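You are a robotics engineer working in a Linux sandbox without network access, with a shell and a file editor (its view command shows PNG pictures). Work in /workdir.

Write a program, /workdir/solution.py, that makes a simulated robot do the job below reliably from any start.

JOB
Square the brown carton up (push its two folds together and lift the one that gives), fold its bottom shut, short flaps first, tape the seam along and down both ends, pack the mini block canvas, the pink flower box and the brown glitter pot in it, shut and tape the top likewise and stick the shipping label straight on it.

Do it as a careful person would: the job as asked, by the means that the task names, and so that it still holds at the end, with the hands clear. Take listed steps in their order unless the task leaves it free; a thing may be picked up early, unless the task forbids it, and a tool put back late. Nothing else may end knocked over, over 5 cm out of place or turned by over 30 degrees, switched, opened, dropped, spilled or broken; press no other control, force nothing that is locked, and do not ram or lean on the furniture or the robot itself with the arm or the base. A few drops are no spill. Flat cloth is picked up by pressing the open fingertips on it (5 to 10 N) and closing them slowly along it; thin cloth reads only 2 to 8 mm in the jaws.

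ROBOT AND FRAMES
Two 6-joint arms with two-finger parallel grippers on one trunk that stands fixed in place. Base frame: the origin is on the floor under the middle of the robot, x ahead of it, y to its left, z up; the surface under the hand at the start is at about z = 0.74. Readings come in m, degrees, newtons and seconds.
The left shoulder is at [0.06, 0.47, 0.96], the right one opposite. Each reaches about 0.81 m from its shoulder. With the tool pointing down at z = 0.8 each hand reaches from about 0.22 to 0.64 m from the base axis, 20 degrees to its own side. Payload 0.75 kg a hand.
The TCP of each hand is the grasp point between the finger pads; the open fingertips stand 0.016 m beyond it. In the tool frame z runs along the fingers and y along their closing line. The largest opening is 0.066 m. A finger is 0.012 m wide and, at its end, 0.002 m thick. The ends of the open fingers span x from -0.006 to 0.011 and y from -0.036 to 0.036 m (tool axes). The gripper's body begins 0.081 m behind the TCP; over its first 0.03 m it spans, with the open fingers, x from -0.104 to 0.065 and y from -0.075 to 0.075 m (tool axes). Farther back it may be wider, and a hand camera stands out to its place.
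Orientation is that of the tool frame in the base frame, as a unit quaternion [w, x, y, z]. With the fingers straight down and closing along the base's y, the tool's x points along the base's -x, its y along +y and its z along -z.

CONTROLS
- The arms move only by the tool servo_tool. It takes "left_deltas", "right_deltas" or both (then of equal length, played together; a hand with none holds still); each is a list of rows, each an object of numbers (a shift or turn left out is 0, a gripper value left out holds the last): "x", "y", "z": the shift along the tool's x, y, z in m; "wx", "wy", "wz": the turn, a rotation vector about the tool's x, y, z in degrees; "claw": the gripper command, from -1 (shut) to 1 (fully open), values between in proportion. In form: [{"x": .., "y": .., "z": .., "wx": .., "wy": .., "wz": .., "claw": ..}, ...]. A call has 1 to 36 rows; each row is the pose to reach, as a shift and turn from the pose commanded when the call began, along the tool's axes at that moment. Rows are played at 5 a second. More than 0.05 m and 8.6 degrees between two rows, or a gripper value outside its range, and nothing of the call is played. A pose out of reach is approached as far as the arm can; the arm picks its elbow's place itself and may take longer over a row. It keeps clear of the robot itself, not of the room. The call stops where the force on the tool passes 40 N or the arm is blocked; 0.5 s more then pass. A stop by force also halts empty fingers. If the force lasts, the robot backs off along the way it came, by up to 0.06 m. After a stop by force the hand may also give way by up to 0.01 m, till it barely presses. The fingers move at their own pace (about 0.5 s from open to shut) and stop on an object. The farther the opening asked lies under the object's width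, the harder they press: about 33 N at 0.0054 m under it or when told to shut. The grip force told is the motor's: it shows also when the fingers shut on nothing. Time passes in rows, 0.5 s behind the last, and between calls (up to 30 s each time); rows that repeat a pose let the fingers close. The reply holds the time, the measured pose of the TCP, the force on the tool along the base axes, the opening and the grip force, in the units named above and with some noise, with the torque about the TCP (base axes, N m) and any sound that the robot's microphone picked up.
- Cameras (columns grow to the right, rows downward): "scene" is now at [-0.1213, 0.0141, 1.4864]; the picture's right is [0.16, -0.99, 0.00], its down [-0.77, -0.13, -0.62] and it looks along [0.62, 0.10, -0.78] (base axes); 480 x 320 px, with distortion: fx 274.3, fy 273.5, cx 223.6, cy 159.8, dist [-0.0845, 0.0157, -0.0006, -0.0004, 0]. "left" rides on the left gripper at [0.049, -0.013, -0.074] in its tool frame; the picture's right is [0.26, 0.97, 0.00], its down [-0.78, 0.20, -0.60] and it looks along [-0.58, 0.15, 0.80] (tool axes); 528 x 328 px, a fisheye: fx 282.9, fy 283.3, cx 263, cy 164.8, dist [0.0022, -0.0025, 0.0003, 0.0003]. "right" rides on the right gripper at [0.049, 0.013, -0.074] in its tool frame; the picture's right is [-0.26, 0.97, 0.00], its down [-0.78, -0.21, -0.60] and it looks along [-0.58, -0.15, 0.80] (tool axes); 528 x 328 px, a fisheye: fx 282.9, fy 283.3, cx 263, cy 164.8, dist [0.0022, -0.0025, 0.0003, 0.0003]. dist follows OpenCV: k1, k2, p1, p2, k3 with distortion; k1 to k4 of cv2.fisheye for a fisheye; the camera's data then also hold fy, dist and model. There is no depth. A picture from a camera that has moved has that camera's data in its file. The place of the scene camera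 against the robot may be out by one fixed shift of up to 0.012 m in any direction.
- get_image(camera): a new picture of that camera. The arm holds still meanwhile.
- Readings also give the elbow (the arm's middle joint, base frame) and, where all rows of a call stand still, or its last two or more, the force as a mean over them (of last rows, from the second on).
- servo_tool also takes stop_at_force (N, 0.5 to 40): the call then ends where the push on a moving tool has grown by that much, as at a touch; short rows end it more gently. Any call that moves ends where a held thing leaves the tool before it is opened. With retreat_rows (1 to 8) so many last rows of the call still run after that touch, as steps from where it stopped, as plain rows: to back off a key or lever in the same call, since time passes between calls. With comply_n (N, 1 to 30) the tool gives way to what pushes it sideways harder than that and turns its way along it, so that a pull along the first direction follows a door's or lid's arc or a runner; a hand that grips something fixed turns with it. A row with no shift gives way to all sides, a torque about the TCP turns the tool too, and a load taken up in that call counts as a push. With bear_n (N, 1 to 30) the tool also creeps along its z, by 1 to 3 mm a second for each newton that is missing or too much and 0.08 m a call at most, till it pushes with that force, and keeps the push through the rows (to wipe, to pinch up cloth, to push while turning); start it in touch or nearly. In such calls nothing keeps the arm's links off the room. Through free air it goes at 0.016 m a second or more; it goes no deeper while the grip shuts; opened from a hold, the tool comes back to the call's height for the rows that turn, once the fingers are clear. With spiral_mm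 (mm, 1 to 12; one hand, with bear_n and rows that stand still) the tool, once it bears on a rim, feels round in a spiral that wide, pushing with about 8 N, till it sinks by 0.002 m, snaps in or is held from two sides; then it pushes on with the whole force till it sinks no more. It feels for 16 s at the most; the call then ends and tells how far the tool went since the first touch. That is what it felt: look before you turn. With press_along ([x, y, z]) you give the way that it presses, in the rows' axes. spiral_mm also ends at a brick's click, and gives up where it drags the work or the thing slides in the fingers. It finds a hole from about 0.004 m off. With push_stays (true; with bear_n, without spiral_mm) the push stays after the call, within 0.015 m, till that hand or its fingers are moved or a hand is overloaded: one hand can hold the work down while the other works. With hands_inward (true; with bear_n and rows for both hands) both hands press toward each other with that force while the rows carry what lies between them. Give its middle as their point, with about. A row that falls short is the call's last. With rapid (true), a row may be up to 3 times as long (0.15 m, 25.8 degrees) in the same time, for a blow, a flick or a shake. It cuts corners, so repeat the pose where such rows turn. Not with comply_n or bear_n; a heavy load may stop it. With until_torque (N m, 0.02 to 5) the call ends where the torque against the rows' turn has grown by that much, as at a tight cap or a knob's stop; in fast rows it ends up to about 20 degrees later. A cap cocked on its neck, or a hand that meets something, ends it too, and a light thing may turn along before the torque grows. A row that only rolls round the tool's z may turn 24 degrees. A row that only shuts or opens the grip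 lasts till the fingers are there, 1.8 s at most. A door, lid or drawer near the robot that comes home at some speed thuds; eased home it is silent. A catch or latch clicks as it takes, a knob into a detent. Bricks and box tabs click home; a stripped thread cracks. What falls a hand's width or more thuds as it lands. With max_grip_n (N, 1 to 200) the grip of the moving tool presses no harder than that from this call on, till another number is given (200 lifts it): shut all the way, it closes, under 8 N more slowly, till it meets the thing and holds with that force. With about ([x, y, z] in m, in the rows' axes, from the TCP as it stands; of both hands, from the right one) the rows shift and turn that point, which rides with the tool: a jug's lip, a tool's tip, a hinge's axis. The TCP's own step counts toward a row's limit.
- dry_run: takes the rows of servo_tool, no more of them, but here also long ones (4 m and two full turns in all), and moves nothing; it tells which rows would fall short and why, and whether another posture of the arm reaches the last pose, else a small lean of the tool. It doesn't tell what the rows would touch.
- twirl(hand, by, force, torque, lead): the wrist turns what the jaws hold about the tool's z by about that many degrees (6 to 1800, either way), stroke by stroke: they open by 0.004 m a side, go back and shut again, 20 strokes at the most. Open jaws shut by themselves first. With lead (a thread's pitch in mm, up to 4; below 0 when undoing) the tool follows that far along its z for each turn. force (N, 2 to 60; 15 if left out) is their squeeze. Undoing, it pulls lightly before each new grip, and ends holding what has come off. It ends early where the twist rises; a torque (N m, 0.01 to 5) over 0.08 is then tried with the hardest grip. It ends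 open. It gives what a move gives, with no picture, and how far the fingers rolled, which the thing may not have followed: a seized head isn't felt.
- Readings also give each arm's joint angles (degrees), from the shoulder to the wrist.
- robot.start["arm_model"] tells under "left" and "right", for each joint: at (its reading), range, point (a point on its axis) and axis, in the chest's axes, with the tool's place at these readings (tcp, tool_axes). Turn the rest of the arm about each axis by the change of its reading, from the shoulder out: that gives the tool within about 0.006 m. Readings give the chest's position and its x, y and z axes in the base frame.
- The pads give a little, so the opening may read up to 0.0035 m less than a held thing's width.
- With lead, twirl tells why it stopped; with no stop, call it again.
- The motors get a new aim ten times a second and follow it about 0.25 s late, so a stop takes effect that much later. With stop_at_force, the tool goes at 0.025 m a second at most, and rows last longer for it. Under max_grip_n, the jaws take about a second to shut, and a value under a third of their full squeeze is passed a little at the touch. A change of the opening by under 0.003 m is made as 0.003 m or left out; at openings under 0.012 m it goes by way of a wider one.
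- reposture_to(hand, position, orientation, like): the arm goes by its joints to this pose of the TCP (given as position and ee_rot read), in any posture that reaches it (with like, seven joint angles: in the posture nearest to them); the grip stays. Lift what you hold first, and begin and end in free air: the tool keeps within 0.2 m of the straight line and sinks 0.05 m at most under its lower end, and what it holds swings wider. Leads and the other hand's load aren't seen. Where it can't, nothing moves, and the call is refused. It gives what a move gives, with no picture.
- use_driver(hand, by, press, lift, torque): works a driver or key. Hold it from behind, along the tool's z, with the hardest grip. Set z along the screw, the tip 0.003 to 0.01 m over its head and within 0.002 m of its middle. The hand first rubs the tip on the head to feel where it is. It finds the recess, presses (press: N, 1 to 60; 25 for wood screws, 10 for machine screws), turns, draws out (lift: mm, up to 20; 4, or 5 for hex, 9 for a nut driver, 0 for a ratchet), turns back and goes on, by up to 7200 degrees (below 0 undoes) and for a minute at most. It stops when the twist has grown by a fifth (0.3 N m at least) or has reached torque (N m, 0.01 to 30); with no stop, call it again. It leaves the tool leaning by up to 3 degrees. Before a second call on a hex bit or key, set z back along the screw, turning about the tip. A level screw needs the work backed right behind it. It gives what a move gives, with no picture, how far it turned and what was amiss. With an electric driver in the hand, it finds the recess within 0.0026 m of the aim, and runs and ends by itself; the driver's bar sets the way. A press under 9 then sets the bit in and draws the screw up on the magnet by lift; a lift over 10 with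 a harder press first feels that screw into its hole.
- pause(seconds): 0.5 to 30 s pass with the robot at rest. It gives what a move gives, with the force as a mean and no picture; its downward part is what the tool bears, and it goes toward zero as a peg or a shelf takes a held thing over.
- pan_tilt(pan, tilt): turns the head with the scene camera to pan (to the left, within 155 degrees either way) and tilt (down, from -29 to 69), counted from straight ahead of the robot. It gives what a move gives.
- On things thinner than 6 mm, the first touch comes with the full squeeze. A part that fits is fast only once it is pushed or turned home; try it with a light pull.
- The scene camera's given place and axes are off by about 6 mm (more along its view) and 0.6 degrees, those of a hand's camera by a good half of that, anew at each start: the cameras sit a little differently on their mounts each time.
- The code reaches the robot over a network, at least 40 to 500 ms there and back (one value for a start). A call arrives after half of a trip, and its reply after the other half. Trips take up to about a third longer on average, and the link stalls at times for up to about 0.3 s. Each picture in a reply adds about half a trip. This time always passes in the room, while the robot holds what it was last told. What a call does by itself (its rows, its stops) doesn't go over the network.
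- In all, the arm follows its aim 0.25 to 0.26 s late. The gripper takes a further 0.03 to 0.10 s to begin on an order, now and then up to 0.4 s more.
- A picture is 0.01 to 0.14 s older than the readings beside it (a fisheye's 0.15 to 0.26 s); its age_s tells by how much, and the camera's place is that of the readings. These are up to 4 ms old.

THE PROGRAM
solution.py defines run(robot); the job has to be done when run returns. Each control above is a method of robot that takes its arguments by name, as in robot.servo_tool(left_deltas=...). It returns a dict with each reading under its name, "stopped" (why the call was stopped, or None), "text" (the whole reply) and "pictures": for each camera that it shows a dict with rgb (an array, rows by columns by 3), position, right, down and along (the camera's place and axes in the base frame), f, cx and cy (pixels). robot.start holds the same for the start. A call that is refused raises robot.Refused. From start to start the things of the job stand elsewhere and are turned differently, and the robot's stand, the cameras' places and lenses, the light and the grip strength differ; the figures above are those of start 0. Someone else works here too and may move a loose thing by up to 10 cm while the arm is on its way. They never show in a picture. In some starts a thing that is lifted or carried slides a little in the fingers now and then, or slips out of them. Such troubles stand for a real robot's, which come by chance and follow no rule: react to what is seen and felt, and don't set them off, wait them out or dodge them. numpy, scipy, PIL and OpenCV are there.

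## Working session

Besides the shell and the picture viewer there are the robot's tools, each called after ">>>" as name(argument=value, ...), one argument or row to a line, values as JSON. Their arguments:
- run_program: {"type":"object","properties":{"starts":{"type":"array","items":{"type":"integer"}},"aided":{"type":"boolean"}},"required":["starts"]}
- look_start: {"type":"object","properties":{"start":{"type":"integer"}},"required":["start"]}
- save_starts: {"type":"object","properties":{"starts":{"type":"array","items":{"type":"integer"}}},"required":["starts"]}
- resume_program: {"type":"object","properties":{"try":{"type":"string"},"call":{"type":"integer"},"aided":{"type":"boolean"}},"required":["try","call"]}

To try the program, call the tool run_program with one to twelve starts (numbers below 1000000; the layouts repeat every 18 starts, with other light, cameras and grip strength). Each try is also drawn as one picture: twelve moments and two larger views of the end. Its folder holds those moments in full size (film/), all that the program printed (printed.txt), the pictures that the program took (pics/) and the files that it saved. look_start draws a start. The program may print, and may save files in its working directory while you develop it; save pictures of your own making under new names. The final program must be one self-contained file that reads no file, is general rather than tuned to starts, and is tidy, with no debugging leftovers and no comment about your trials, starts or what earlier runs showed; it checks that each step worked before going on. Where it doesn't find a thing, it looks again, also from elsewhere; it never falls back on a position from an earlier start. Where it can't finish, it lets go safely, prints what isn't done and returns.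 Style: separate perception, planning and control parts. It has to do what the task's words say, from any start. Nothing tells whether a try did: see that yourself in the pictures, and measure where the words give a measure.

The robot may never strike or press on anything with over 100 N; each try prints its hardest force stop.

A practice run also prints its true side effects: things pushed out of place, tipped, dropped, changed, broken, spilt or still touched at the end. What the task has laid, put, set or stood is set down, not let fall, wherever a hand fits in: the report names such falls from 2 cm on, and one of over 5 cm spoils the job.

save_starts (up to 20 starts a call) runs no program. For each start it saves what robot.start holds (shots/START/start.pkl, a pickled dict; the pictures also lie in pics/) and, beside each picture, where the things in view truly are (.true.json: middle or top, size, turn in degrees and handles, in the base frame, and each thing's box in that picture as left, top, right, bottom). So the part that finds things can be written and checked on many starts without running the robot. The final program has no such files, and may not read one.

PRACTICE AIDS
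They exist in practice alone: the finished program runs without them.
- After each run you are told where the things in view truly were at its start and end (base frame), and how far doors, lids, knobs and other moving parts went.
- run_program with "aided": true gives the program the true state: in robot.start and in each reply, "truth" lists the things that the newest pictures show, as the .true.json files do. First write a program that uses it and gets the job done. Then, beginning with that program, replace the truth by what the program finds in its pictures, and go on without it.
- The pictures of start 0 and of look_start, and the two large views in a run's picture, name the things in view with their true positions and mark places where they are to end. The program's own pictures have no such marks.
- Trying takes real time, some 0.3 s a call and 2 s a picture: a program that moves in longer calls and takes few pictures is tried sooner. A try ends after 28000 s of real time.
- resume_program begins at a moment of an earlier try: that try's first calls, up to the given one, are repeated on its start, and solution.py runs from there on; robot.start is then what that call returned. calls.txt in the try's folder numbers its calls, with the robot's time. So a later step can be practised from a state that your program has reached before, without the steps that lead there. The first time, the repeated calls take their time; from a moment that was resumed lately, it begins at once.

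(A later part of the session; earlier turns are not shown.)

```bash
cd /workdir; python3 -c "
import json,pickle,numpy as np
names=set()
for i in range(18):
    d={}
    for c in ['scene','left','right']:
        for t in json.load(open(f'shots/{i}/pics/000_{c}.true.json'))['things']: d[t['name']]=t
    names|=set(d)
    if i<10: continue
    print(i,end=' ')
    for k,n in [('brown carton','C'),('brown carton inside','in'),('mini block canvas','cv'),('pink flower box','pk'),('brown glitter pot','pot'),('shipping label','lab'),('label feeder','fd'),('carton leaflet','lf')]:
        t=d.get(k)
        if t: print(n,t.get('centre',t.get('top')),t['yaw'],end=' | ')
    print()
print(names)
"
cat > solution.py <<'E'
import numpy as np
from scipy.spatial.transform import Rotation as Rot
def run(robot):
    print([k for k in robot.start], dir(robot))
    for t in robot.start.get('truth',[]): print(t)
    r=robot.start
    def pose(h):
        q=r[h+'_ee_rot']; return np.array(r[h+'_position']),Rot.from_quat([q[1],q[2],q[3],q[0]])
    def go(h,p,R):
        nonlocal r
        p0,R0=pose(h)
        d=R0.inv().apply(np.array(p)-p0); w=(R0.inv()*R).as_rotvec(degrees=True)
        n=int(max(np.linalg.norm(d)/0.04,np.linalg.norm(w)/8))+1
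        rows=[dict(zip(['x','y','z','wx','wy','wz'],map(float,np.r_[d,w]*(i+1)/n))) for i in range(n)]
        r=robot.servo_tool(**{h+'_deltas':rows}); print(r['text']); print(list(r['pictures']))
    D=Rot.from_quat([0,1,0,0])
    def E(yaw,pitch): return Rot.from_euler('z',yaw,degrees=True)*Rot.from_euler('y',-pitch,degrees=True)*D
    go('left',[0.35,0.35,1.0],E(0,0))
    go('right',[0.45,-0.45,1.0],E(0,0))
    robot.get_image(camera='scene'); robot.get_image(camera='right')
    go('right',[0.45,-0.52,0.9],E(0,0))
    robot.get_image(camera='right')
    go('right',[0.55,-0.52,0.88],E(0,-15))
    robot.get_image(camera='right')
    go('right',[0.5,-0.15,1.0],E(0,35))
    robot.get_image(camera='right')
    go('right',[0.55,-0.25,0.95],E(0,45))
    robot.get_image(camera='right')
    go('right',[0.55,-0.05,0.95],E(0,45))
    robot.get_image(camera='right')
    go('left',[0.45,0.18,0.9],E(0,0))
    robot.get_image(camera='left')
E
```

```text
10 in [0.385, -0.09, 0.823] -90.0 | cv [0.344, 0.134, 0.757] -97.0 | pk [0.387, 0.254, 0.757] 86.0 | pot [0.45, 0.155, 0.76] 126.0 | lab [0.545, 0.175, 0.815] -90.0 | fd [0.571, 0.175, 0.777] -90.0 | 
11 C [0.385, -0.14, 0.742] -90.0 | in [0.335, -0.14, 0.823] -90.0 | cv [0.359, 0.153, 0.757] -93.0 | pk [0.273, 0.181, 0.757] 6.0 | pot [0.399, 0.065, 0.76] -119.0 | lab [0.495, 0.125, 0.815] -90.0 | fd [0.521, 0.125, 0.777] -90.0 | lf [0.709, -0.22, 0.873] -90.0 | 
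12 in [0.493, -0.187, 0.823] -101.0 | cv [0.37, -0.049, 0.757] 175.0 | pk [0.458, 0.131, 0.757] -13.0 | pot [0.517, -0.002, 0.76] -61.0 | lab [0.627, 0.058, 0.815] -76.0 | fd [0.653, 0.064, 0.777] -76.0 | 
13 C [0.385, -0.14, 0.742] -90.0 | in [0.335, -0.14, 0.823] -90.0 | cv [0.3, 0.05, 0.757] -87.0 | pk [0.394, 0.137, 0.757] 79.0 | pot [0.405, 0.025, 0.76] -90.0 | lab [0.495, 0.125, 0.815] -90.0 | fd [0.521, 0.125, 0.777] -90.0 | lf [0.709, -0.22, 0.873] -90.0 | 
14 in [0.395, -0.087, 0.823] -109.0 | cv [0.342, 0.115, 0.757] -80.0 | pk [0.476, 0.23, 0.757] 53.0 | pot [0.447, 0.129, 0.76] 141.0 | lab [0.599, 0.182, 0.815] -107.0 | fd [0.623, 0.175, 0.777] -107.0 | lf [0.769, -0.191, 0.873] -90.0 | 
15 C [0.425, -0.116, 0.742] -74.0 | in [0.377, -0.129, 0.823] -74.0 | cv [0.351, 0.064, 0.757] -97.0 | pk [0.327, 0.185, 0.757] -151.0 | pot [0.449, 0.071, 0.76] 72.0 | lab [0.533, 0.184, 0.815] -79.0 | fd [0.558, 0.189, 0.777] -79.0 | lf [0.735, -0.188, 0.873] -87.0 | 
16 C [0.363, -0.181, 0.742] -79.0 | in [0.315, -0.19, 0.823] -79.0 | cv [0.36, 0.059, 0.757] 124.0 | pk [0.332, 0.204, 0.757] 126.0 | pot [0.481, 0.001, 0.76] 33.0 | lab [0.555, 0.129, 0.815] -73.0 | fd [0.579, 0.136, 0.777] -73.0 | 
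17 C [0.435, -0.09, 0.742] -90.0 | in [0.385, -0.09, 0.823] -90.0 | cv [0.448, 0.184, 0.757] 164.0 | pk [0.35, 0.2, 0.757] -94.0 | pot [0.315, 0.11, 0.76] 0.0 | lab [0.545, 0.175, 0.815] -90.0 | fd [0.571, 0.175, 0.777] -90.0 | 
{'brown carton', 'brown carton front top flap', 'brown carton back top flap', 'carton leaflet', 'brown carton left top flap', 'brown carton back bottom flap', 'label feeder', 'mini block canvas', 'brown carton front bottom flap', 'shipping label', 'red tape gun', 'pink flower box', 'brown carton back wall', 'brown carton left wall', 'brown carton inside', 'brown carton left bottom flap', 'brown glitter pot'}
```

>>> run_program(
  starts=[0],
  aided=true,
)

```text
start 0: the program ran to its end; ended at 15 s after 16 calls; force stops 0; side effects: none; picture: runs/003_start0/film.png
truly, at the start (base frame, m): brown carton middle [0.422, -0.118, 0.742], turned -86.0 degrees; mini block canvas middle [0.333, 0.07, 0.757], turned -72.0 degrees; brown carton inside top [0.373, -0.122, 0.823], turned -86.0 degrees; pink flower box middle [0.364, 0.203, 0.757], turned -141.0 degrees; brown glitter pot middle [0.497, 0.037, 0.76], turned -92.0 degrees; shipping label middle [0.49, 0.184, 0.815], turned -94.0 degrees; label feeder middle [0.516, 0.182, 0.777], turned -94.0 degrees; brown carton back bottom flap middle [0.339, -0.285, 0.751], turned to 0.0 degrees (shut 90.0, open 0.0); brown carton left bottom flap middle [0.328, -0.095, 0.748], turned to 0.0 degrees (shut 90.0, open 0.0); brown carton back wall middle [0.435, -0.278, 0.751], turned to 178.0 degrees (shut 90.0, open 0.0); brown carton left wall middle [0.42, -0.088, 0.748], turned to 2.0 degrees (shut 90.0, open 0.0); brown carton front bottom flap middle [0.326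, -0.125, 0.742], turned to 0.0 degrees (shut 90.0, open 0.0); brown carton back top flap middle [0.531, -0.27, 0.751], turned to 0.0 degrees (shut 90.0, open 0.0); brown carton left top flap middle [0.512, -0.081, 0.748], turned to 0.0 degrees (shut 90.0, open 0.0); brown carton front top flap middle [0.518, -0.111, 0.742], turned to 0.0 degrees (shut 90.0, open 0.0); carton leaflet middle [0.728, -0.132, 0.873], turned -94.0 degrees
truly, at the end (base frame, m): brown carton middle [0.422, -0.118, 0.742], turned -86.0 degrees; mini block canvas middle [0.333, 0.07, 0.757], turned -72.0 degrees; brown carton inside top [0.373, -0.122, 0.823], turned -86.0 degrees; pink flower box middle [0.364, 0.203, 0.757], turned -141.0 degrees; brown glitter pot middle [0.497, 0.037, 0.76], turned -92.0 degrees; shipping label middle [0.49, 0.184, 0.815], turned -94.0 degrees; label feeder middle [0.516, 0.182, 0.777], turned -94.0 degrees; brown carton left top flap middle [0.512, -0.081, 0.748], turned to 0.0 degrees (shut 90.0, open 0.0); brown carton front top flap middle [0.518, -0.111, 0.742], turned to 0.0 degrees (shut 90.0, open 0.0); carton leaflet middle [0.728, -0.132, 0.873], turned -94.0 degrees; brown carton left wall middle [0.42, -0.088, 0.748], turned to 2.0 degrees (shut 90.0, open 0.0); brown carton back top flap middle [0.531, -0.27, 0.751], turned to 0.0 degrees (shut 90.0, open 0.0); brown carton left bottom flap middle [0.328, -0.095, 0.748], turned to 0.0 degrees (shut 90.0, open 0.0); brown carton front bottom flap middle [0.326, -0.125, 0.742], turned to 0.0 degrees (shut 90.0, open 0.0); brown carton back wall middle [0.435, -0.278, 0.751], turned to 178.0 degrees (shut 90.0, open 0.0); brown carton back bottom flap middle [0.339, -0.285, 0.751], turned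 to 0.0 degrees (shut 90.0, open 0.0)
truly, parts that move: brown carton back bottom flap turns from 90 (shut) to 0 (open) degrees: 0 at the start, 0 to 0 on the way, 0 at the end; brown carton left bottom flap turns from 90 (shut) to 0 (open) degrees: 0 at the start, 0 to 0 on the way, 0 at the end; brown carton back wall turns from 90 (shut) to 0 (open) degrees: 178 at the start, 178 to 178 on the way, 178 at the end; brown carton left wall turns from 90 (shut) to 0 (open) degrees: 2 at the start, 2 to 2 on the way, 2 at the end; brown carton front bottom flap turns from 90 (shut) to 0 (open) degrees: 0 at the start, 0 to 0 on the way, 0 at the end; brown carton back top flap turns from 90 (shut) to 0 (open) degrees: 0 at the start, 0 to 0 on the way, 0 at the end; brown carton left top flap turns from 90 (shut) to 0 (open) degrees: 0 at the start, 0 to 0 on the way, 0 at the end; brown carton front top flap turns from 90 (shut) to 0 (open) degrees: 0 at the start, 0 to 0 on the way, 0 at the end
], [0.0, 1.0, 0.0], [0.0, 0.0, 1.0]]
head pan, tilt: [9.4, 51.3]
[]
time: 11.3
left_position: [0.3515, 0.3492, 0.9999]
left_ee_rot: [-0.004, 0.0, 1.0, -0.003]
left_ft_force: [9.8, -3.8, 1.6]
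left_ft_torque: [0.12, 0.03, -0.03]
left_finger_gap: 0.0661
left_finger_force: 0.1
left_joint angles: [22.3, -6.8, 0.0, 109.4, 0.5, 77.8, 22.1]
left_elbow: [0.0819, 0.4611, 1.265]
right_position: [0.5542, -0.2483, 0.9393]
right_ee_rot: [0.377, 0.003, 0.926, -0.006]
right_ft_force: [11.3, 7.8, -2.8]
right_ft_torque: [-0.06, 0.1, -0.15]
right_finger_gap: 0.0661
right_finger_force: 0.1
right_joint angles: [32.3, 19.3, 0.0, 98.8, -47.1, 31.7, 66.9]
right_elbow: [0.191, -0.387, 1.224]
right joints allow a turn about the tool's z of: [100.0, -240.0]
chest position: [0.0001, -0.0001, 0.9601]
chest axes: [[1.0, 0.0, 0.0], [0.0, 1.0, 0.0], [0.0, 0.0, 1.0]]
head pan, tilt: [9.4, 51.3]
[]
time: 13.0
left_position: [0.3515, 0.3493, 0.9999]
left_ee_rot: [-0.004, 0.0, 1.0, -0.003]
left_ft_force: [8.7, -3.8, 1.3]
left_ft_torque: [0.08, 0.07, 0.01]
left_finger_gap: 0.0661
left_finger_force: 0.0
left_joint angles: [22.3, -6.8, 0.0, 109.4, 0.5, 77.8, 22.1]
left_elbow: [0.0819, 0.4611, 1.265]
right_position: [0.5419, -0.0518, 0.9588]
right_ee_rot: [0.392, -0.004, 0.92, 0.001]
right_ft_force: [-11.0, -12.5, -2.0]
right_ft_torque: [0.03, -0.18, 0.15]
right_finger_gap: 0.0661
right_finger_force: 0.1
right_joint angles: [51.0, 40.9, 0.0, 58.8, -42.5, 55.4, 67.5]
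right_elbow: [0.2121, -0.2821, 1.148]
right joints allow a turn about the tool's z of: [100.0, -240.0]
chest position: [0.0001, -0.0001, 0.9601]
chest axes: [[1.0, 0.0, 0.0], [0.0, 1.0, 0.0], [0.0, 0.0, 1.0]]
head pan, tilt: [9.4, 51.3]
[]
time: 15.0
left_position: [0.4473, 0.1794, 0.9051]
left_ee_rot: [0.003, 0.001, 1.0, 0.0]
left_ft_force: [-9.2, 6.5, -1.0]
left_ft_torque: [-0.25, -0.2, 0.04]
left_finger_gap: 0.0661
left_finger_force: 0.1
left_joint angles: [36.9, 28.9, 0.0, 78.4, -0.1, 72.5, 36.8]
left_elbow: [0.2172, 0.3521, 1.194]
right_position: [0.5427, -0.052, 0.9595]
right_ee_rot: [0.392, -0.002, 0.92, 0.001]
right_ft_force: [-11.4, -13.2, -1.4]
right_ft_torque: [0.09, -0.23, 0.19]
right_finger_gap: 0.0661
right_finger_force: 0.0
right_joint angles: [50.9, 41.0, 0.0, 58.5, -42.5, 55.6, 67.5]
right_elbow: [0.212, -0.282, 1.147]
left joints allow a turn about the tool's z of: [210.0, -130.0]
chest position: [0.0001, -0.0001, 0.9601]
chest axes: [[1.0, 0.0, 0.0], [0.0, 1.0, 0.0], [0.0, 0.0, 1.0]]
head pan, tilt: [9.4, 51.3]
[]
```

```bash
cd /workdir; ls -R runs/003_start0; cat runs/003_start0/calls.txt | cut -c1-200; head -c 1800 runs/003_start0/printed.txt; grep -h -o '{"name": "red tape gun[^}]*}' shots/*/pics/*.true.json; python3 - <<'E'
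import json,glob
for f in sorted(glob.glob('/workdir/shots/*/pics/*.true.json')):
    for t in json.load(open(f))['things']:
        if 'tape' in t['name']: print(f,t)
E
```

```text
runs/003_start0:
calls.txt
film
film.png
pics
printed.txt
solution.py

runs/003_start0/film:
00_0s.png
01_0s.png
02_4s.png
03_4s.png
04_4s.png
05_10s.png
06_10s.png
07_15s.png
08_15s.png
09_15s.png
10_15s.png
11_15s.png

runs/003_start0/pics:
000_left.json
000_left.png
000_right.json
000_right.png
000_scene.json
000_scene.png
003_scene.json
003_scene.png
004_right.json
004_right.png
006_right.json
006_right.png
008_right.json
008_right.png
011_right.json
011_right.png
013_right.json
013_right.png
015_right.json
015_right.png
018_left.json
018_left.png
1 1.8 s servo_tool
2 3.8 s servo_tool
3 3.9 s get_image
4 4.0 s get_image
5 5.4 s servo_tool
6 5.5 s get_image
7 7.1 s servo_tool
8 7.2 s get_image
9 9.8 s servo_tool
10 9.9 s get_image
11 11.3 s servo_tool
12 11.4 s get_image
13 13.0 s servo_tool
14 13.1 s get_image
15 15.0 s servo_tool
16 15.1 s get_image
['stopped', 'text', 'time', 'left_position', 'left_ee_rot', 'left_ft_force', 'left_ft_torque', 'left_finger_gap', 'left_finger_force', 'left_joint angles', 'left_elbow', 'right_position', 'right_ee_rot', 'right_ft_force', 'right_ft_torque', 'right_finger_gap', 'right_finger_force', 'right_joint angles', 'right_elbow', 'chest position', 'chest axes', 'head pan, tilt', 'truth', 'pictures', 'arm_model'] ['Refused', '__class__', '__copy__', '__deepcopy__', '__delattr__', '__dict__', '__dir__', '__doc__', '__eq__', '__firstlineno__', '__format__', '__ge__', '__getattr__', '__getattribute__', '__getstate__', '__gt__', '__hash__', '__init__', '__init_subclass__', '__le__', '__lt__', '__module__', '__ne__', '__new__', '__reduce__', '__reduce_ex__',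 '__repr__', '__setattr__', '__sizeof__', '__static_attributes__', '__str__', '__subclasshook__', '__weakref__', '_answer', '_n', 'start']
{'name': 'brown carton', 'centre': [0.422, -0.118, 0.742], 'size': [0.22, 0.111, 0.004], 'yaw': -86.0, 'tilt': 0, 'foot_top_z': [0.74, 0.743]}
{'name': 'mini block canvas', 'centre': [0.333, 0.07, 0.757], 'size': [0.056, 0.08, 0.035], 'yaw': -72.0, 'tilt': 0, 'foot_top_z': [0.74, 0.775]}
{'name': 'brown carton inside', 'top': [0.373, -0.122, 0.823], 'size': [0.208, 0.148], 'yaw': -86.0}
{'name': 'pink flower box', 'centre': [0.364, 0.203, 0.757], 'size': [0.052, 0.09, 0.034], 'yaw': -141.0, 'tilt': 0, 'foot_top_z': [0.74, 0.774]}
{'name': 'brown glitter pot', 'centre': [0.497, 0.037, 0.76], 'size': [0.052, 0.052, 0.04], 'yaw': -92.0, 'tilt': 0, 'foot_top_z': [0.74, 0.78]}
{'name': 'shipping label', 'centre': [0.49, 0.184, 0.815], 'size': [0.076, 0.114, 0.0], 'yaw': -94.0, 'tilt': 0, 'foot_top_z': [0.814, 0.816]}
{'name': 'label feeder', 'centre': [0.516, 0.182, 0.777], 'size': [0.12, 0.118, 0.075],{"name": "red tape gun", "centre": [0.524, -0.553, 0.769], "size": [0.307, 0.125, 0.058], "yaw": 24.0, "tilt": 0, "foot_top_z": [0.74, 0.798], "handles": [[0.446, -0.607, 0.769]], "box": [-57, 82, -36, 134]}
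{"name": "red tape gun", "centre": [0.524, -0.553, 0.769], "size": [0.307, 0.125, 0.058], "yaw": 24.0, "tilt": 0, "foot_top_z": [0.74, 0.798], "handles": [[0.446, -0.607, 0.769]], "box": [59, 74, 194, 226]}
{"name": "red tape gun", "centre": [0.524, -0.553, 0.769], "size": [0.307, 0.125, 0.058], "yaw": 24.0, "tilt": 0, "foot_top_z": [0.74, 0.798], "handles": [[0.446, -0.607, 0.769]], "box": [336, 106, 395, 167]}
{"name": "red tape gun", "centre": [0.469, -0.486, 0.769], "size": [0.307, 0.125, 0.058], "yaw": 17.0, "tilt": 0, "foot_top_z": [0.74, 0.798], "handles": [[0.384, -0.529, 0.769]], "box": [-55, 36, -14, 107]}
{"name": "red tape gun", "centre": [0.469, -0.486, 0.769], "size": [0.307, 0.125, 0.058], "yaw": 17.0, "tilt": 0, "foot_top_z": [0.74, 0.798], "handles": [[0.384, -0.529, 0.769]], "box": [-11, 46, 130, 192]}
{"name": "red tape gun", "centre": [0.469, -0.486, 0.769], "size": [0.307, 0.125, 0.058], "yaw": 17.0, "tilt": 0, "foot_top_z": [0.74, 0.798], "handles": [[0.384, -0.529, 0.769]], "box": [370, 93, 433, 177]}
{"name": "red tape gun", "centre": [0.418, -0.522, 0.769], "size": [0.307, 0.125, 0.058], "yaw": 24.0, "tilt": 0, "foot_top_z": [0.74, 0.798], "handles": [[0.34, -0.576, 0.769]], "box": [-56, 46, -32, 120]}
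{"name": "red tape gun", "centre": [0.418, -0.522, 0.769], "size": [0.307, 0.125, 0.058], "yaw": 24.0, "tilt": 0, "foot_top_z": [0.74, 0.798], "handles": [[0.34, -0.576, 0.769]], "box": [19, 13, 161, 160]}
{"name": "red tape gun", "centre": [0.418, -0.522, 0.769], "size": [0.307, 0.125, 0.058], "yaw": 24.0, "tilt": 0, "foot_top_z": [0.74, 0.798], "handles": [[0.34, -0.576, 0.769]], "box": [299, 55, 361, 117]}
{"name": "red tape gun", "centre": [0.514, -0.611, 0.769], "size": [0.307, 0.125, 0.058], "yaw": 10.0, "tilt": 0, "foot_top_z": [0.74, 0.798], "handles": [[0.425, -0.644, 0.769]], "box": [-58, 112, -44, 183]}
{"name": "red tape gun", "centre": [0.514, -0.611, 0.769], "size": [0.307, 0.125, 0.058], "yaw": 10.0, "tilt": 0, "foot_top_z": [0.74, 0.798], "handles": [[0.425, -0.644, 0.769]], "box": [18, 93, 138, 236]}
{"name": "red tape gun", "centre": [0.514, -0.611, 0.769], "size": [0.307, 0.125, 0.058], "yaw": 10.0, "tilt": 0, "foot_top_z": [0.74, 0.798], "handles": [[0.425, -0.644, 0.769]], "box": [369, 115, 421, 184]}
{"name": "red tape gun", "centre": [0.472, -0.401, 0.769], "size": [0.307, 0.125, 0.058], "yaw": 4.0, "tilt": 0, "foot_top_z": [0.74, 0.798], "handles": [[0.38, -0.425, 0.769]]}
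{"name": "red tape gun", "centre": [0.472, -0.401, 0.769], "size": [0.307, 0.125, 0.058], "yaw": 4.0, "tilt": 0, "foot_top_z": [0.74, 0.798], "handles": [[0.38, -0.425, 0.769]], "box": [14, 90, 123, 253]}
{"name": "red tape gun", "centre": [0.472, -0.401, 0.769], "size": [0.307, 0.125, 0.058], "yaw": 4.0, "tilt": 0, "foot_top_z": [0.74, 0.798], "handles": [[0.38, -0.425, 0.769]], "box": [396, 179, 448, 273]}
/workdir/shots/12/pics/000_left.true.json {'name': 'red tape gun', 'centre': [0.524, -0.553, 0.769], 'size': [0.307, 0.125, 0.058], 'yaw': 24.0, 'tilt': 0, 'foot_top_z': [0.74, 0.798], 'handles': [[0.446, -0.607, 0.769]], 'box': [-57, 82, -36, 134]}
/workdir/shots/12/pics/000_right.true.json {'name': 'red tape gun', 'centre': [0.524, -0.553, 0.769], 'size': [0.307, 0.125, 0.058], 'yaw': 24.0, 'tilt': 0, 'foot_top_z': [0.74, 0.798], 'handles': [[0.446, -0.607, 0.769]], 'box': [59, 74, 194, 226]}
/workdir/shots/12/pics/000_scene.true.json {'name': 'red tape gun', 'centre': [0.524, -0.553, 0.769], 'size': [0.307, 0.125, 0.058], 'yaw': 24.0, 'tilt': 0, 'foot_top_z': [0.74, 0.798], 'handles': [[0.446, -0.607, 0.769]], 'box': [336, 106, 395, 167]}
/workdir/shots/14/pics/000_left.true.json {'name': 'red tape gun', 'centre': [0.469, -0.486, 0.769], 'size': [0.307, 0.125, 0.058], 'yaw': 17.0, 'tilt': 0, 'foot_top_z': [0.74, 0.798], 'handles': [[0.384, -0.529, 0.769]], 'box': [-55, 36, -14, 107]}
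/workdir/shots/14/pics/000_right.true.json {'name': 'red tape gun', 'centre': [0.469, -0.486, 0.769], 'size': [0.307, 0.125, 0.058], 'yaw': 17.0, 'tilt': 0, 'foot_top_z': [0.74, 0.798], 'handles': [[0.384, -0.529, 0.769]], 'box': [-11, 46, 130, 192]}
/workdir/shots/14/pics/000_scene.true.json {'name': 'red tape gun', 'centre': [0.469, -0.486, 0.769], 'size': [0.307, 0.125, 0.058], 'yaw': 17.0, 'tilt': 0, 'foot_top_z': [0.74, 0.798], 'handles': [[0.384, -0.529, 0.769]], 'box': [370, 93, 433, 177]}
/workdir/shots/16/pics/000_left.true.json {'name': 'red tape gun', 'centre': [0.418, -0.522, 0.769], 'size': [0.307, 0.125, 0.058], 'yaw': 24.0, 'tilt': 0, 'foot_top_z': [0.74, 0.798], 'handles': [[0.34, -0.576, 0.769]], 'box': [-56, 46, -32, 120]}
/workdir/shots/16/pics/000_right.true.json {'name': 'red tape gun', 'centre': [0.418, -0.522, 0.769], 'size': [0.307, 0.125, 0.058], 'yaw': 24.0, 'tilt': 0, 'foot_top_z': [0.74, 0.798], 'handles': [[0.34, -0.576, 0.769]], 'box': [19, 13, 161, 160]}
/workdir/shots/16/pics/000_scene.true.json {'name': 'red tape gun', 'centre': [0.418, -0.522, 0.769], 'size': [0.307, 0.125, 0.058], 'yaw': 24.0, 'tilt': 0, 'foot_top_z': [0.74, 0.798], 'handles': [[0.34, -0.576, 0.769]], 'box': [299, 55, 361, 117]}
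/workdir/shots/4/pics/000_left.true.json {'name': 'red tape gun', 'centre': [0.514, -0.611, 0.769], 'size': [0.307, 0.125, 0.058], 'yaw': 10.0, 'tilt': 0, 'foot_top_z': [0.74, 0.798], 'handles': [[0.425, -0.644, 0.769]], 'box': [-58, 112, -44, 183]}
/workdir/shots/4/pics/000_right.true.json {'name': 'red tape gun', 'centre': [0.514, -0.611, 0.769], 'size': [0.307, 0.125, 0.058], 'yaw': 10.0, 'tilt': 0, 'foot_top_z': [0.74, 0.798], 'handles': [[0.425, -0.644, 0.769]], 'box': [18, 93, 138, 236]}
/workdir/shots/4/pics/000_scene.true.json {'name': 'red tape gun', 'centre': [0.514, -0.611, 0.769], 'size': [0.307, 0.125, 0.058], 'yaw': 10.0, 'tilt': 0, 'foot_top_z': [0.74, 0.798], 'handles': [[0.425, -0.644, 0.769]], 'box': [369, 115, 421, 184]}
/workdir/shots/6/pics/000_left.true.json {'name': 'red tape gun', 'centre': [0.472, -0.401, 0.769], 'size': [0.307, 0.125, 0.058], 'yaw': 4.0, 'tilt': 0, 'foot_top_z': [0.74, 0.798], 'handles': [[0.38, -0.425, 0.769]]}
/workdir/shots/6/pics/000_right.true.json {'name': 'red tape gun', 'centre': [0.472, -0.401, 0.769], 'size': [0.307, 0.125, 0.058], 'yaw': 4.0, 'tilt': 0, 'foot_top_z': [0.74, 0.798], 'handles': [[0.38, -0.425, 0.769]], 'box': [14, 90, 123, 253]}
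/workdir/shots/6/pics/000_scene.true.json {'name': 'red tape gun', 'centre': [0.472, -0.401, 0.769], 'size': [0.307, 0.125, 0.058], 'yaw': 4.0, 'tilt': 0, 'foot_top_z': [0.74, 0.798], 'handles': [[0.38, -0.425, 0.769]], 'box': [396, 179, 448, 273]}
```

```bash
cd /workdir; cat > mont.py <<'E'
import sys,cv2,numpy as np
# mont.py out cols scale files...
out=sys.argv[1]; cols=int(sys.argv[2]); sc=float(sys.argv[3]); fs=sys.argv[4:]
ims=[]
for f in fs:
    im=cv2.imread(f); im=cv2.resize(im,None,fx=sc,fy=sc,interpolation=cv2.INTER_CUBIC if sc>1 else cv2.INTER_AREA)
    cv2.putText(im,f.split('/')[-1][:-4],(4,14),0,0.5,(0,0,255),1); ims.append(im)
H=max(i.shape[0] for i in ims); W=max(i.shape[1] for i in ims)
rows=(len(ims)+cols-1)//cols
M=np.zeros((H*rows,W*cols,3),np.uint8)
for k,i in enumerate(ims): M[k//cols*H:k//cols*H+i.shape[0],k%cols*W:k%cols*W+i.shape[1]]=i
cv2.imwrite(out,M)
E
P=runs/003_start0/pics; python3 mont.py v/a.png 2 1.6 $P/004_right.png $P/006_right.png $P/008_right.png $P/018_left.png;  python3 mont.py v/b.png 2 1.7 $P/011_right.png $P/013_right.png $P/015_right.png $P/003_scene.png
```

```text
(no output)
```

View /workdir/v/a.png

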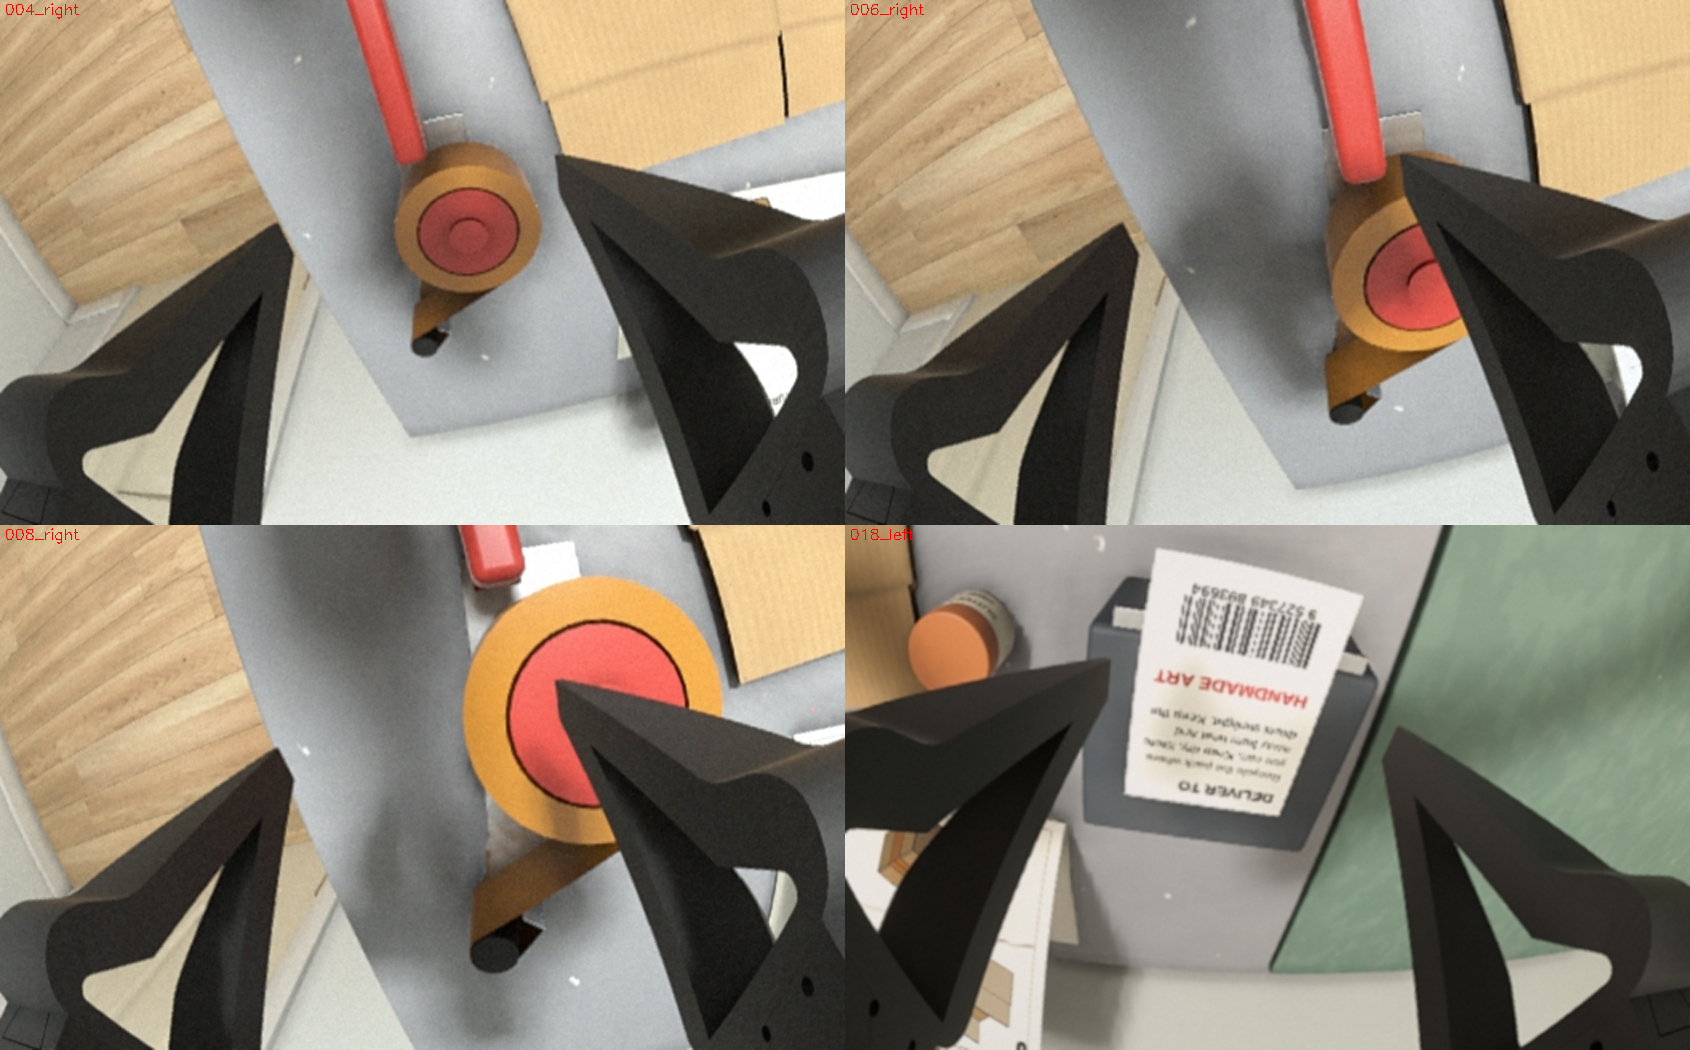

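View /workdir/v/b.png

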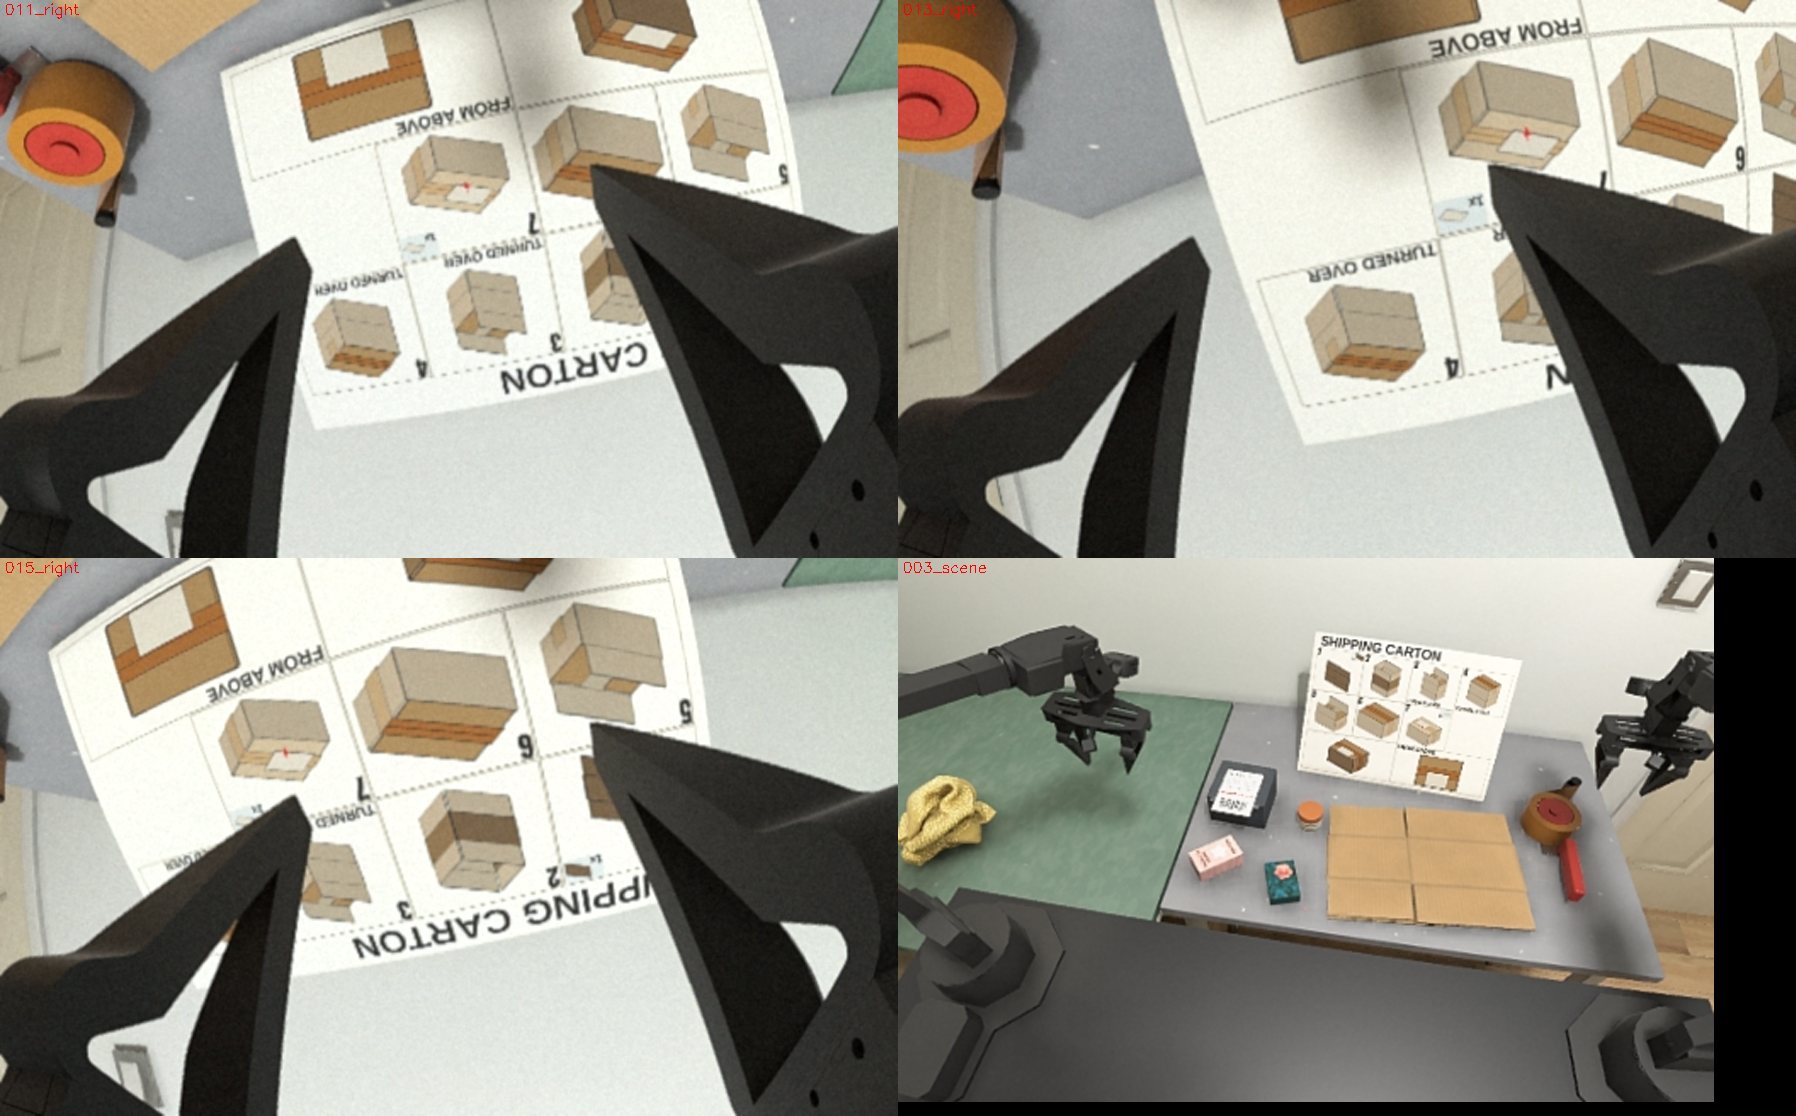

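View /workdir/runs/003_start0/film.png

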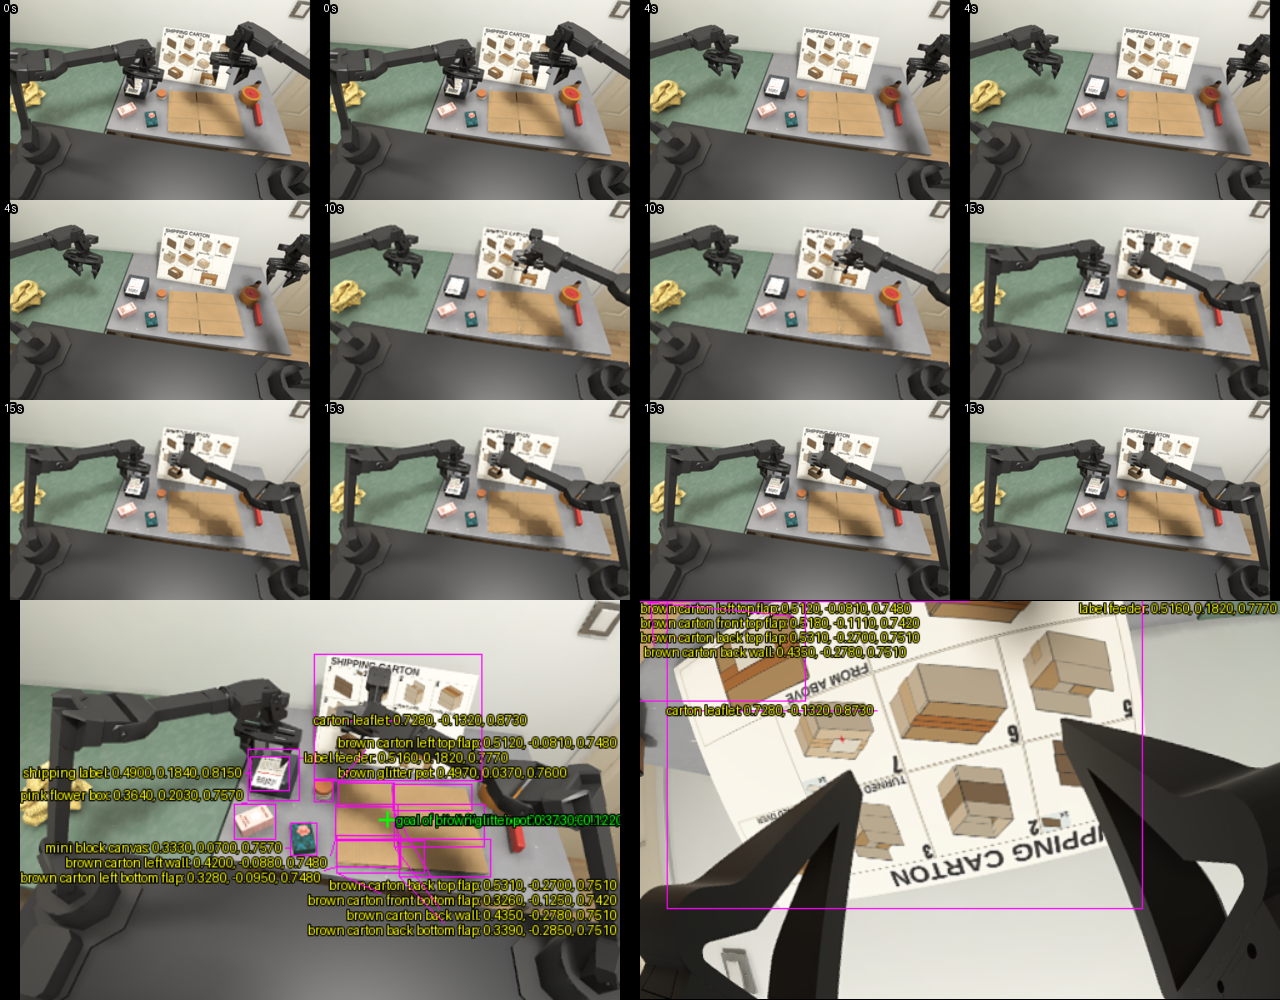

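```bash
cd /workdir; mkdir -p src
cat > src/base.py <<'E'
import math
import numpy as np
import cv2
from scipy.spatial.transform import Rotation as Rot
from scipy.optimize import least_squares

HANDS = ("left", "right")
SIDE = {"left": 1.0, "right": -1.0}
X, Y, Z = np.eye(3)


def vec(*a):
    return np.array(a, float)


def unit(v):
    v = np.asarray(v, float)
    return v / (np.linalg.norm(v) + 1e-12)


def rot(axis, deg):
    return cv2.Rodrigues(unit(axis) * math.radians(deg))[0]


def rotvec(R):
    return Rot.from_matrix(R).as_rotvec()


def from_rotvec(w):
    return cv2.Rodrigues(np.asarray(w, float))[0]


def wrap(deg, period=360.0):
    return (deg + period / 2) % period - period / 2


def heading(deg):
    return vec(math.cos(math.radians(deg)), math.sin(math.radians(deg)), 0)


def frame(z, y):
    """Tool axes with the fingers along z, closing as nearly along y as they can."""
    z = unit(z)
    y = unit(np.asarray(y, float) - z * np.dot(y, z))
    return np.column_stack([np.cross(y, z), y, z])


def tool(yaw, lean=0.0, roll=0.0):
    """Fingers leaning from straight down towards the heading yaw, rolled about themselves."""
    return rot(Z, yaw) @ rot(Y, -lean) @ np.diag([-1.0, 1.0, -1.0]) @ rot(Z, roll)


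class Kin:
    """Kinematics of one arm; joints are waist, shoulder, elbow, forearm roll, wrist bend, wrist roll."""
    UPPER, FORE, HAND = vec(0.05955, 0, 0.3), 0.3, 0.1998
    LOW = vec(-175, -104, 2, -175, -105, -175)
    HIGH = vec(175, 70, 178, 175, 126, 175)
    TOOL = np.array([[0, 0, 1.0], [0, 1, 0], [-1, 0, 0]])

    def __init__(self, hand):
        self.s = SIDE[hand]
        self.shoulder = vec(0.06, 0.47 * self.s, 0.96)

    def chain(self, q):
        s = self.s
        R0 = rot(Z, -s * q[0])
        R1 = R0 @ rot(Y, q[1])
        elbow = self.shoulder + R1 @ self.UPPER
        R2 = R1 @ rot(Y, q[2] - 90)
        wrist = elbow + R2[:, 0] * self.FORE
        R3 = R2 @ rot(X, -s * q[3])
        R4 = R3 @ rot(Y, q[4])
        R5 = R4 @ rot(X, -s * q[5])
        axes = [-s * Z, R0[:, 1], R0[:, 1], -s * R2[:, 0], R3[:, 1], -s * R4[:, 0]]
        points = [self.shoulder, self.shoulder, elbow, wrist, wrist, wrist]
        return wrist + R5[:, 0] * self.HAND, R5 @ self.TOOL, np.array(points), np.array(axes)

    def fk(self, q):
        return self.chain(q)[:2]

    def jacobian(self, q):
        p, _, points, axes = self.chain(q)
        return np.vstack([np.cross(axes, p - points).T, axes.T])

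    def ik(self, p, R, near=None):
        """Joint angles for a pose, and by how many degrees they stay inside their ranges."""
        s = self.s
        w = p - R[:, 2] * self.HAND - self.shoulder
        r, d, a = math.hypot(w[0], w[1]), np.linalg.norm(w), np.linalg.norm(self.UPPER)
        off = math.degrees(math.atan2(self.UPPER[0], self.UPPER[2]))
        c1 = (a * a + d * d - self.FORE ** 2) / (2 * a * d)
        c2 = (d * d - a * a - self.FORE ** 2) / (2 * a * self.FORE)
        q0 = -s * math.degrees(math.atan2(w[1], w[0]))
        q1 = math.degrees(math.atan2(r, w[2]) - math.acos(np.clip(c1, -1, 1))) - off
        q2 = math.degrees(math.acos(np.clip(c2, -1, 1))) + off
        M = (rot(Z, -s * q0) @ rot(Y, q1 + q2 - 90)).T @ R @ self.TOOL.T
        b = math.degrees(math.acos(np.clip(M[0, 0], -1, 1)))
        a3 = math.degrees(math.atan2(M[1, 0], -M[2, 0]))
        a5 = math.degrees(math.atan2(M[0, 1], M[0, 2]))
        options = [vec(q0, q1, q2, wrap(-s * a3 + k), b * (1 - k / 90), wrap(-s * a5 + k)) for k in (0, 180)]
        if near is None:
            q = min(options, key=lambda o: abs(o[3]))
        else:
            for o in options:
                o[[3, 5]] = near[[3, 5]] + wrap(o[[3, 5]] - near[[3, 5]])
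            q = min(options, key=lambda o: np.abs(o - near).sum())
        margin = min((q - self.LOW).min(), (self.HIGH - q).min(), q2 - off - 8 - 500 * max(0.0, c2 - 1))
        return q, margin


class View:
    """One picture with its lens and place."""

    def __init__(self, pic):
        self.rgb = np.asarray(pic["rgb"])
        self.p = np.array(pic["position"], float)
        u, _, vt = np.linalg.svd(np.column_stack([pic["right"], pic["down"], pic["along"]]))
        self.R = u @ vt
        self.f = vec(pic["f"], pic.get("fy", pic["f"]))
        self.c = vec(pic["cx"], pic["cy"])
        self.dist = np.array(pic.get("dist", np.zeros(5)), float)
        self.fisheye = pic.get("model") == "fisheye"

    def project(self, P):
        P = np.asarray(P, float)
        c = (P.reshape(-1, 3) - self.p) @ self.R
        k = self.dist
        if self.fisheye:
            r = np.hypot(c[:, 0], c[:, 1]) + 1e-12
            t = np.arctan2(r, c[:, 2])
            t2 = t * t
            xy = c[:, :2] * (t * (1 + t2 * (k[0] + t2 * (k[1] + t2 * (k[2] + t2 * k[3])))) / r)[:, None]
        else:
            x, y = (c[:, :2] / np.maximum(c[:, 2:], 1e-3)).T
            r2 = np.minimum(x * x + y * y, 2.5)
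            g = 1 + r2 * (k[0] + r2 * (k[1] + r2 * k[4]))
            xy = np.column_stack([x * g + 2 * k[2] * x * y + k[3] * (r2 + 2 * x * x),
                                  y * g + k[2] * (r2 + 2 * y * y) + 2 * k[3] * x * y])
        return (xy * self.f + self.c).reshape(P.shape[:-1] + (2,))

    def rays(self, uv):
        uv = np.asarray(uv, float)
        K = np.array([[self.f[0], 0, self.c[0]], [0, self.f[1], self.c[1]], [0, 0, 1]])
        pts = uv.reshape(-1, 1, 2)
        undo = cv2.fisheye.undistortPoints if self.fisheye else cv2.undistortPoints
        xy = undo(pts, K, self.dist).reshape(-1, 2)
        d = np.column_stack([xy, np.ones(len(xy))]) @ self.R.T
        return (d / np.linalg.norm(d, axis=1, keepdims=True)).reshape(uv.shape[:-1] + (3,))

    def on_plane(self, uv, level, normal=Z):
        d = self.rays(uv)
        return self.p + d * ((level - self.p @ normal) / (d @ normal))[..., None]
E
python3 - <<'E'
import sys; sys.path.insert(0,'/workdir/src')
from base import *
import pickle
for i in [0,1,5]:
    s=pickle.load(open(f'/workdir/shots/{i}/start.pkl','rb'))
    for h in HANDS:
        k=Kin(h); m=s['arm_model'][h]; q=np.array(m['at'])[[0,1,3,4,5,6]]
        p,R,pts,ax=k.chain(q)
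        print(h,p-vec(0,0,.96)-m['tcp'],np.abs(R-np.array(m['tool_axes']).T).max(),np.abs(ax-np.array(m['axis'])[[0,1,3,4,5,6]]).max(),k.ik(p,R)[0]-q)
k=Kin('right'); print(k.fk(vec(32.3,19.3,98.8,-47.1,31.7,66.9)))
s=pickle.load(open(f'/workdir/shots/0/start.pkl','rb'))
v=View(s['pictures']['scene'])
print(v.on_plane([[60,190],[450,250],[240,222]],0.833), v.on_plane([[155,207],[447,245],[400,108]],0.74))
E
```

```text
left [-2.12331245e-05  4.67781750e-05 -4.56099661e-05] 0.0008245555057805019 8.137048152794077e-05 [-5.25446353e-11 -1.94866345e-11  1.16102683e-11 -9.08356723e-13
 -7.51612106e-11 -1.04670050e-10]
right [-1.17525600e-04  4.16342560e-05 -8.69471284e-06] 0.0009607459915984989 0.00014697998703540847 [-4.13606926e-11 -9.82325332e-12  1.01891828e-11 -7.01447581e-13
 -9.17168563e-11 -8.24869062e-11]
left [-1.26933830e-04  2.37669073e-05 -6.44995623e-05] 0.0009136494074090404 0.00010264602984744187 [-5.14575049e-11 -1.43440815e-11  5.79802872e-12 -9.18589857e-13
 -7.38964445e-11 -1.02595266e-10]
right [-3.15718929e-05 -5.84759078e-05 -6.58577754e-05] 0.0007222117585785667 8.177308322267185e-05 [-5.19619903e-11 -1.65165659e-11  2.08615347e-11 -8.59479155e-13
 -9.94901939e-11 -1.03582920e-10]
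left [-3.17313501e-05 -8.59880802e-06 -5.56686103e-05] 0.0007512878451119837 8.804037036869161e-05 [-4.33217906e-11 -1.79198878e-11  9.89075488e-12 -9.23150445e-13
 -7.48343609e-11 -8.62954153e-11]
right [-8.33849863e-05  2.82417235e-05 -8.81733962e-05] 0.0009229003348839885 0.00011367891533019259 [-5.99484906e-11 -1.02975406e-11  1.46229695e-11 -8.60610194e-13
 -9.92912419e-11 -1.19598553e-10]
(array([ 0.55440021, -0.24844168,  0.93904215]), array([[-0.71636551,  0.00901647,  0.69766694],
       [-0.00139155,  0.99989605, -0.01435124],
       [-0.69772381, -0.01125158, -0.7162785 ]]))
[[ 0.2071876   0.54617112  0.833     ]
 [ 0.19709638 -0.517152    0.833     ]
 [ 0.19708808  0.02353402  0.833     ]] [[ 0.24902032  0.28952608  0.74      ]
 [ 0.25723734 -0.58837795  0.74      ]
 [ 0.87295486 -0.59024919  0.74      ]]
```

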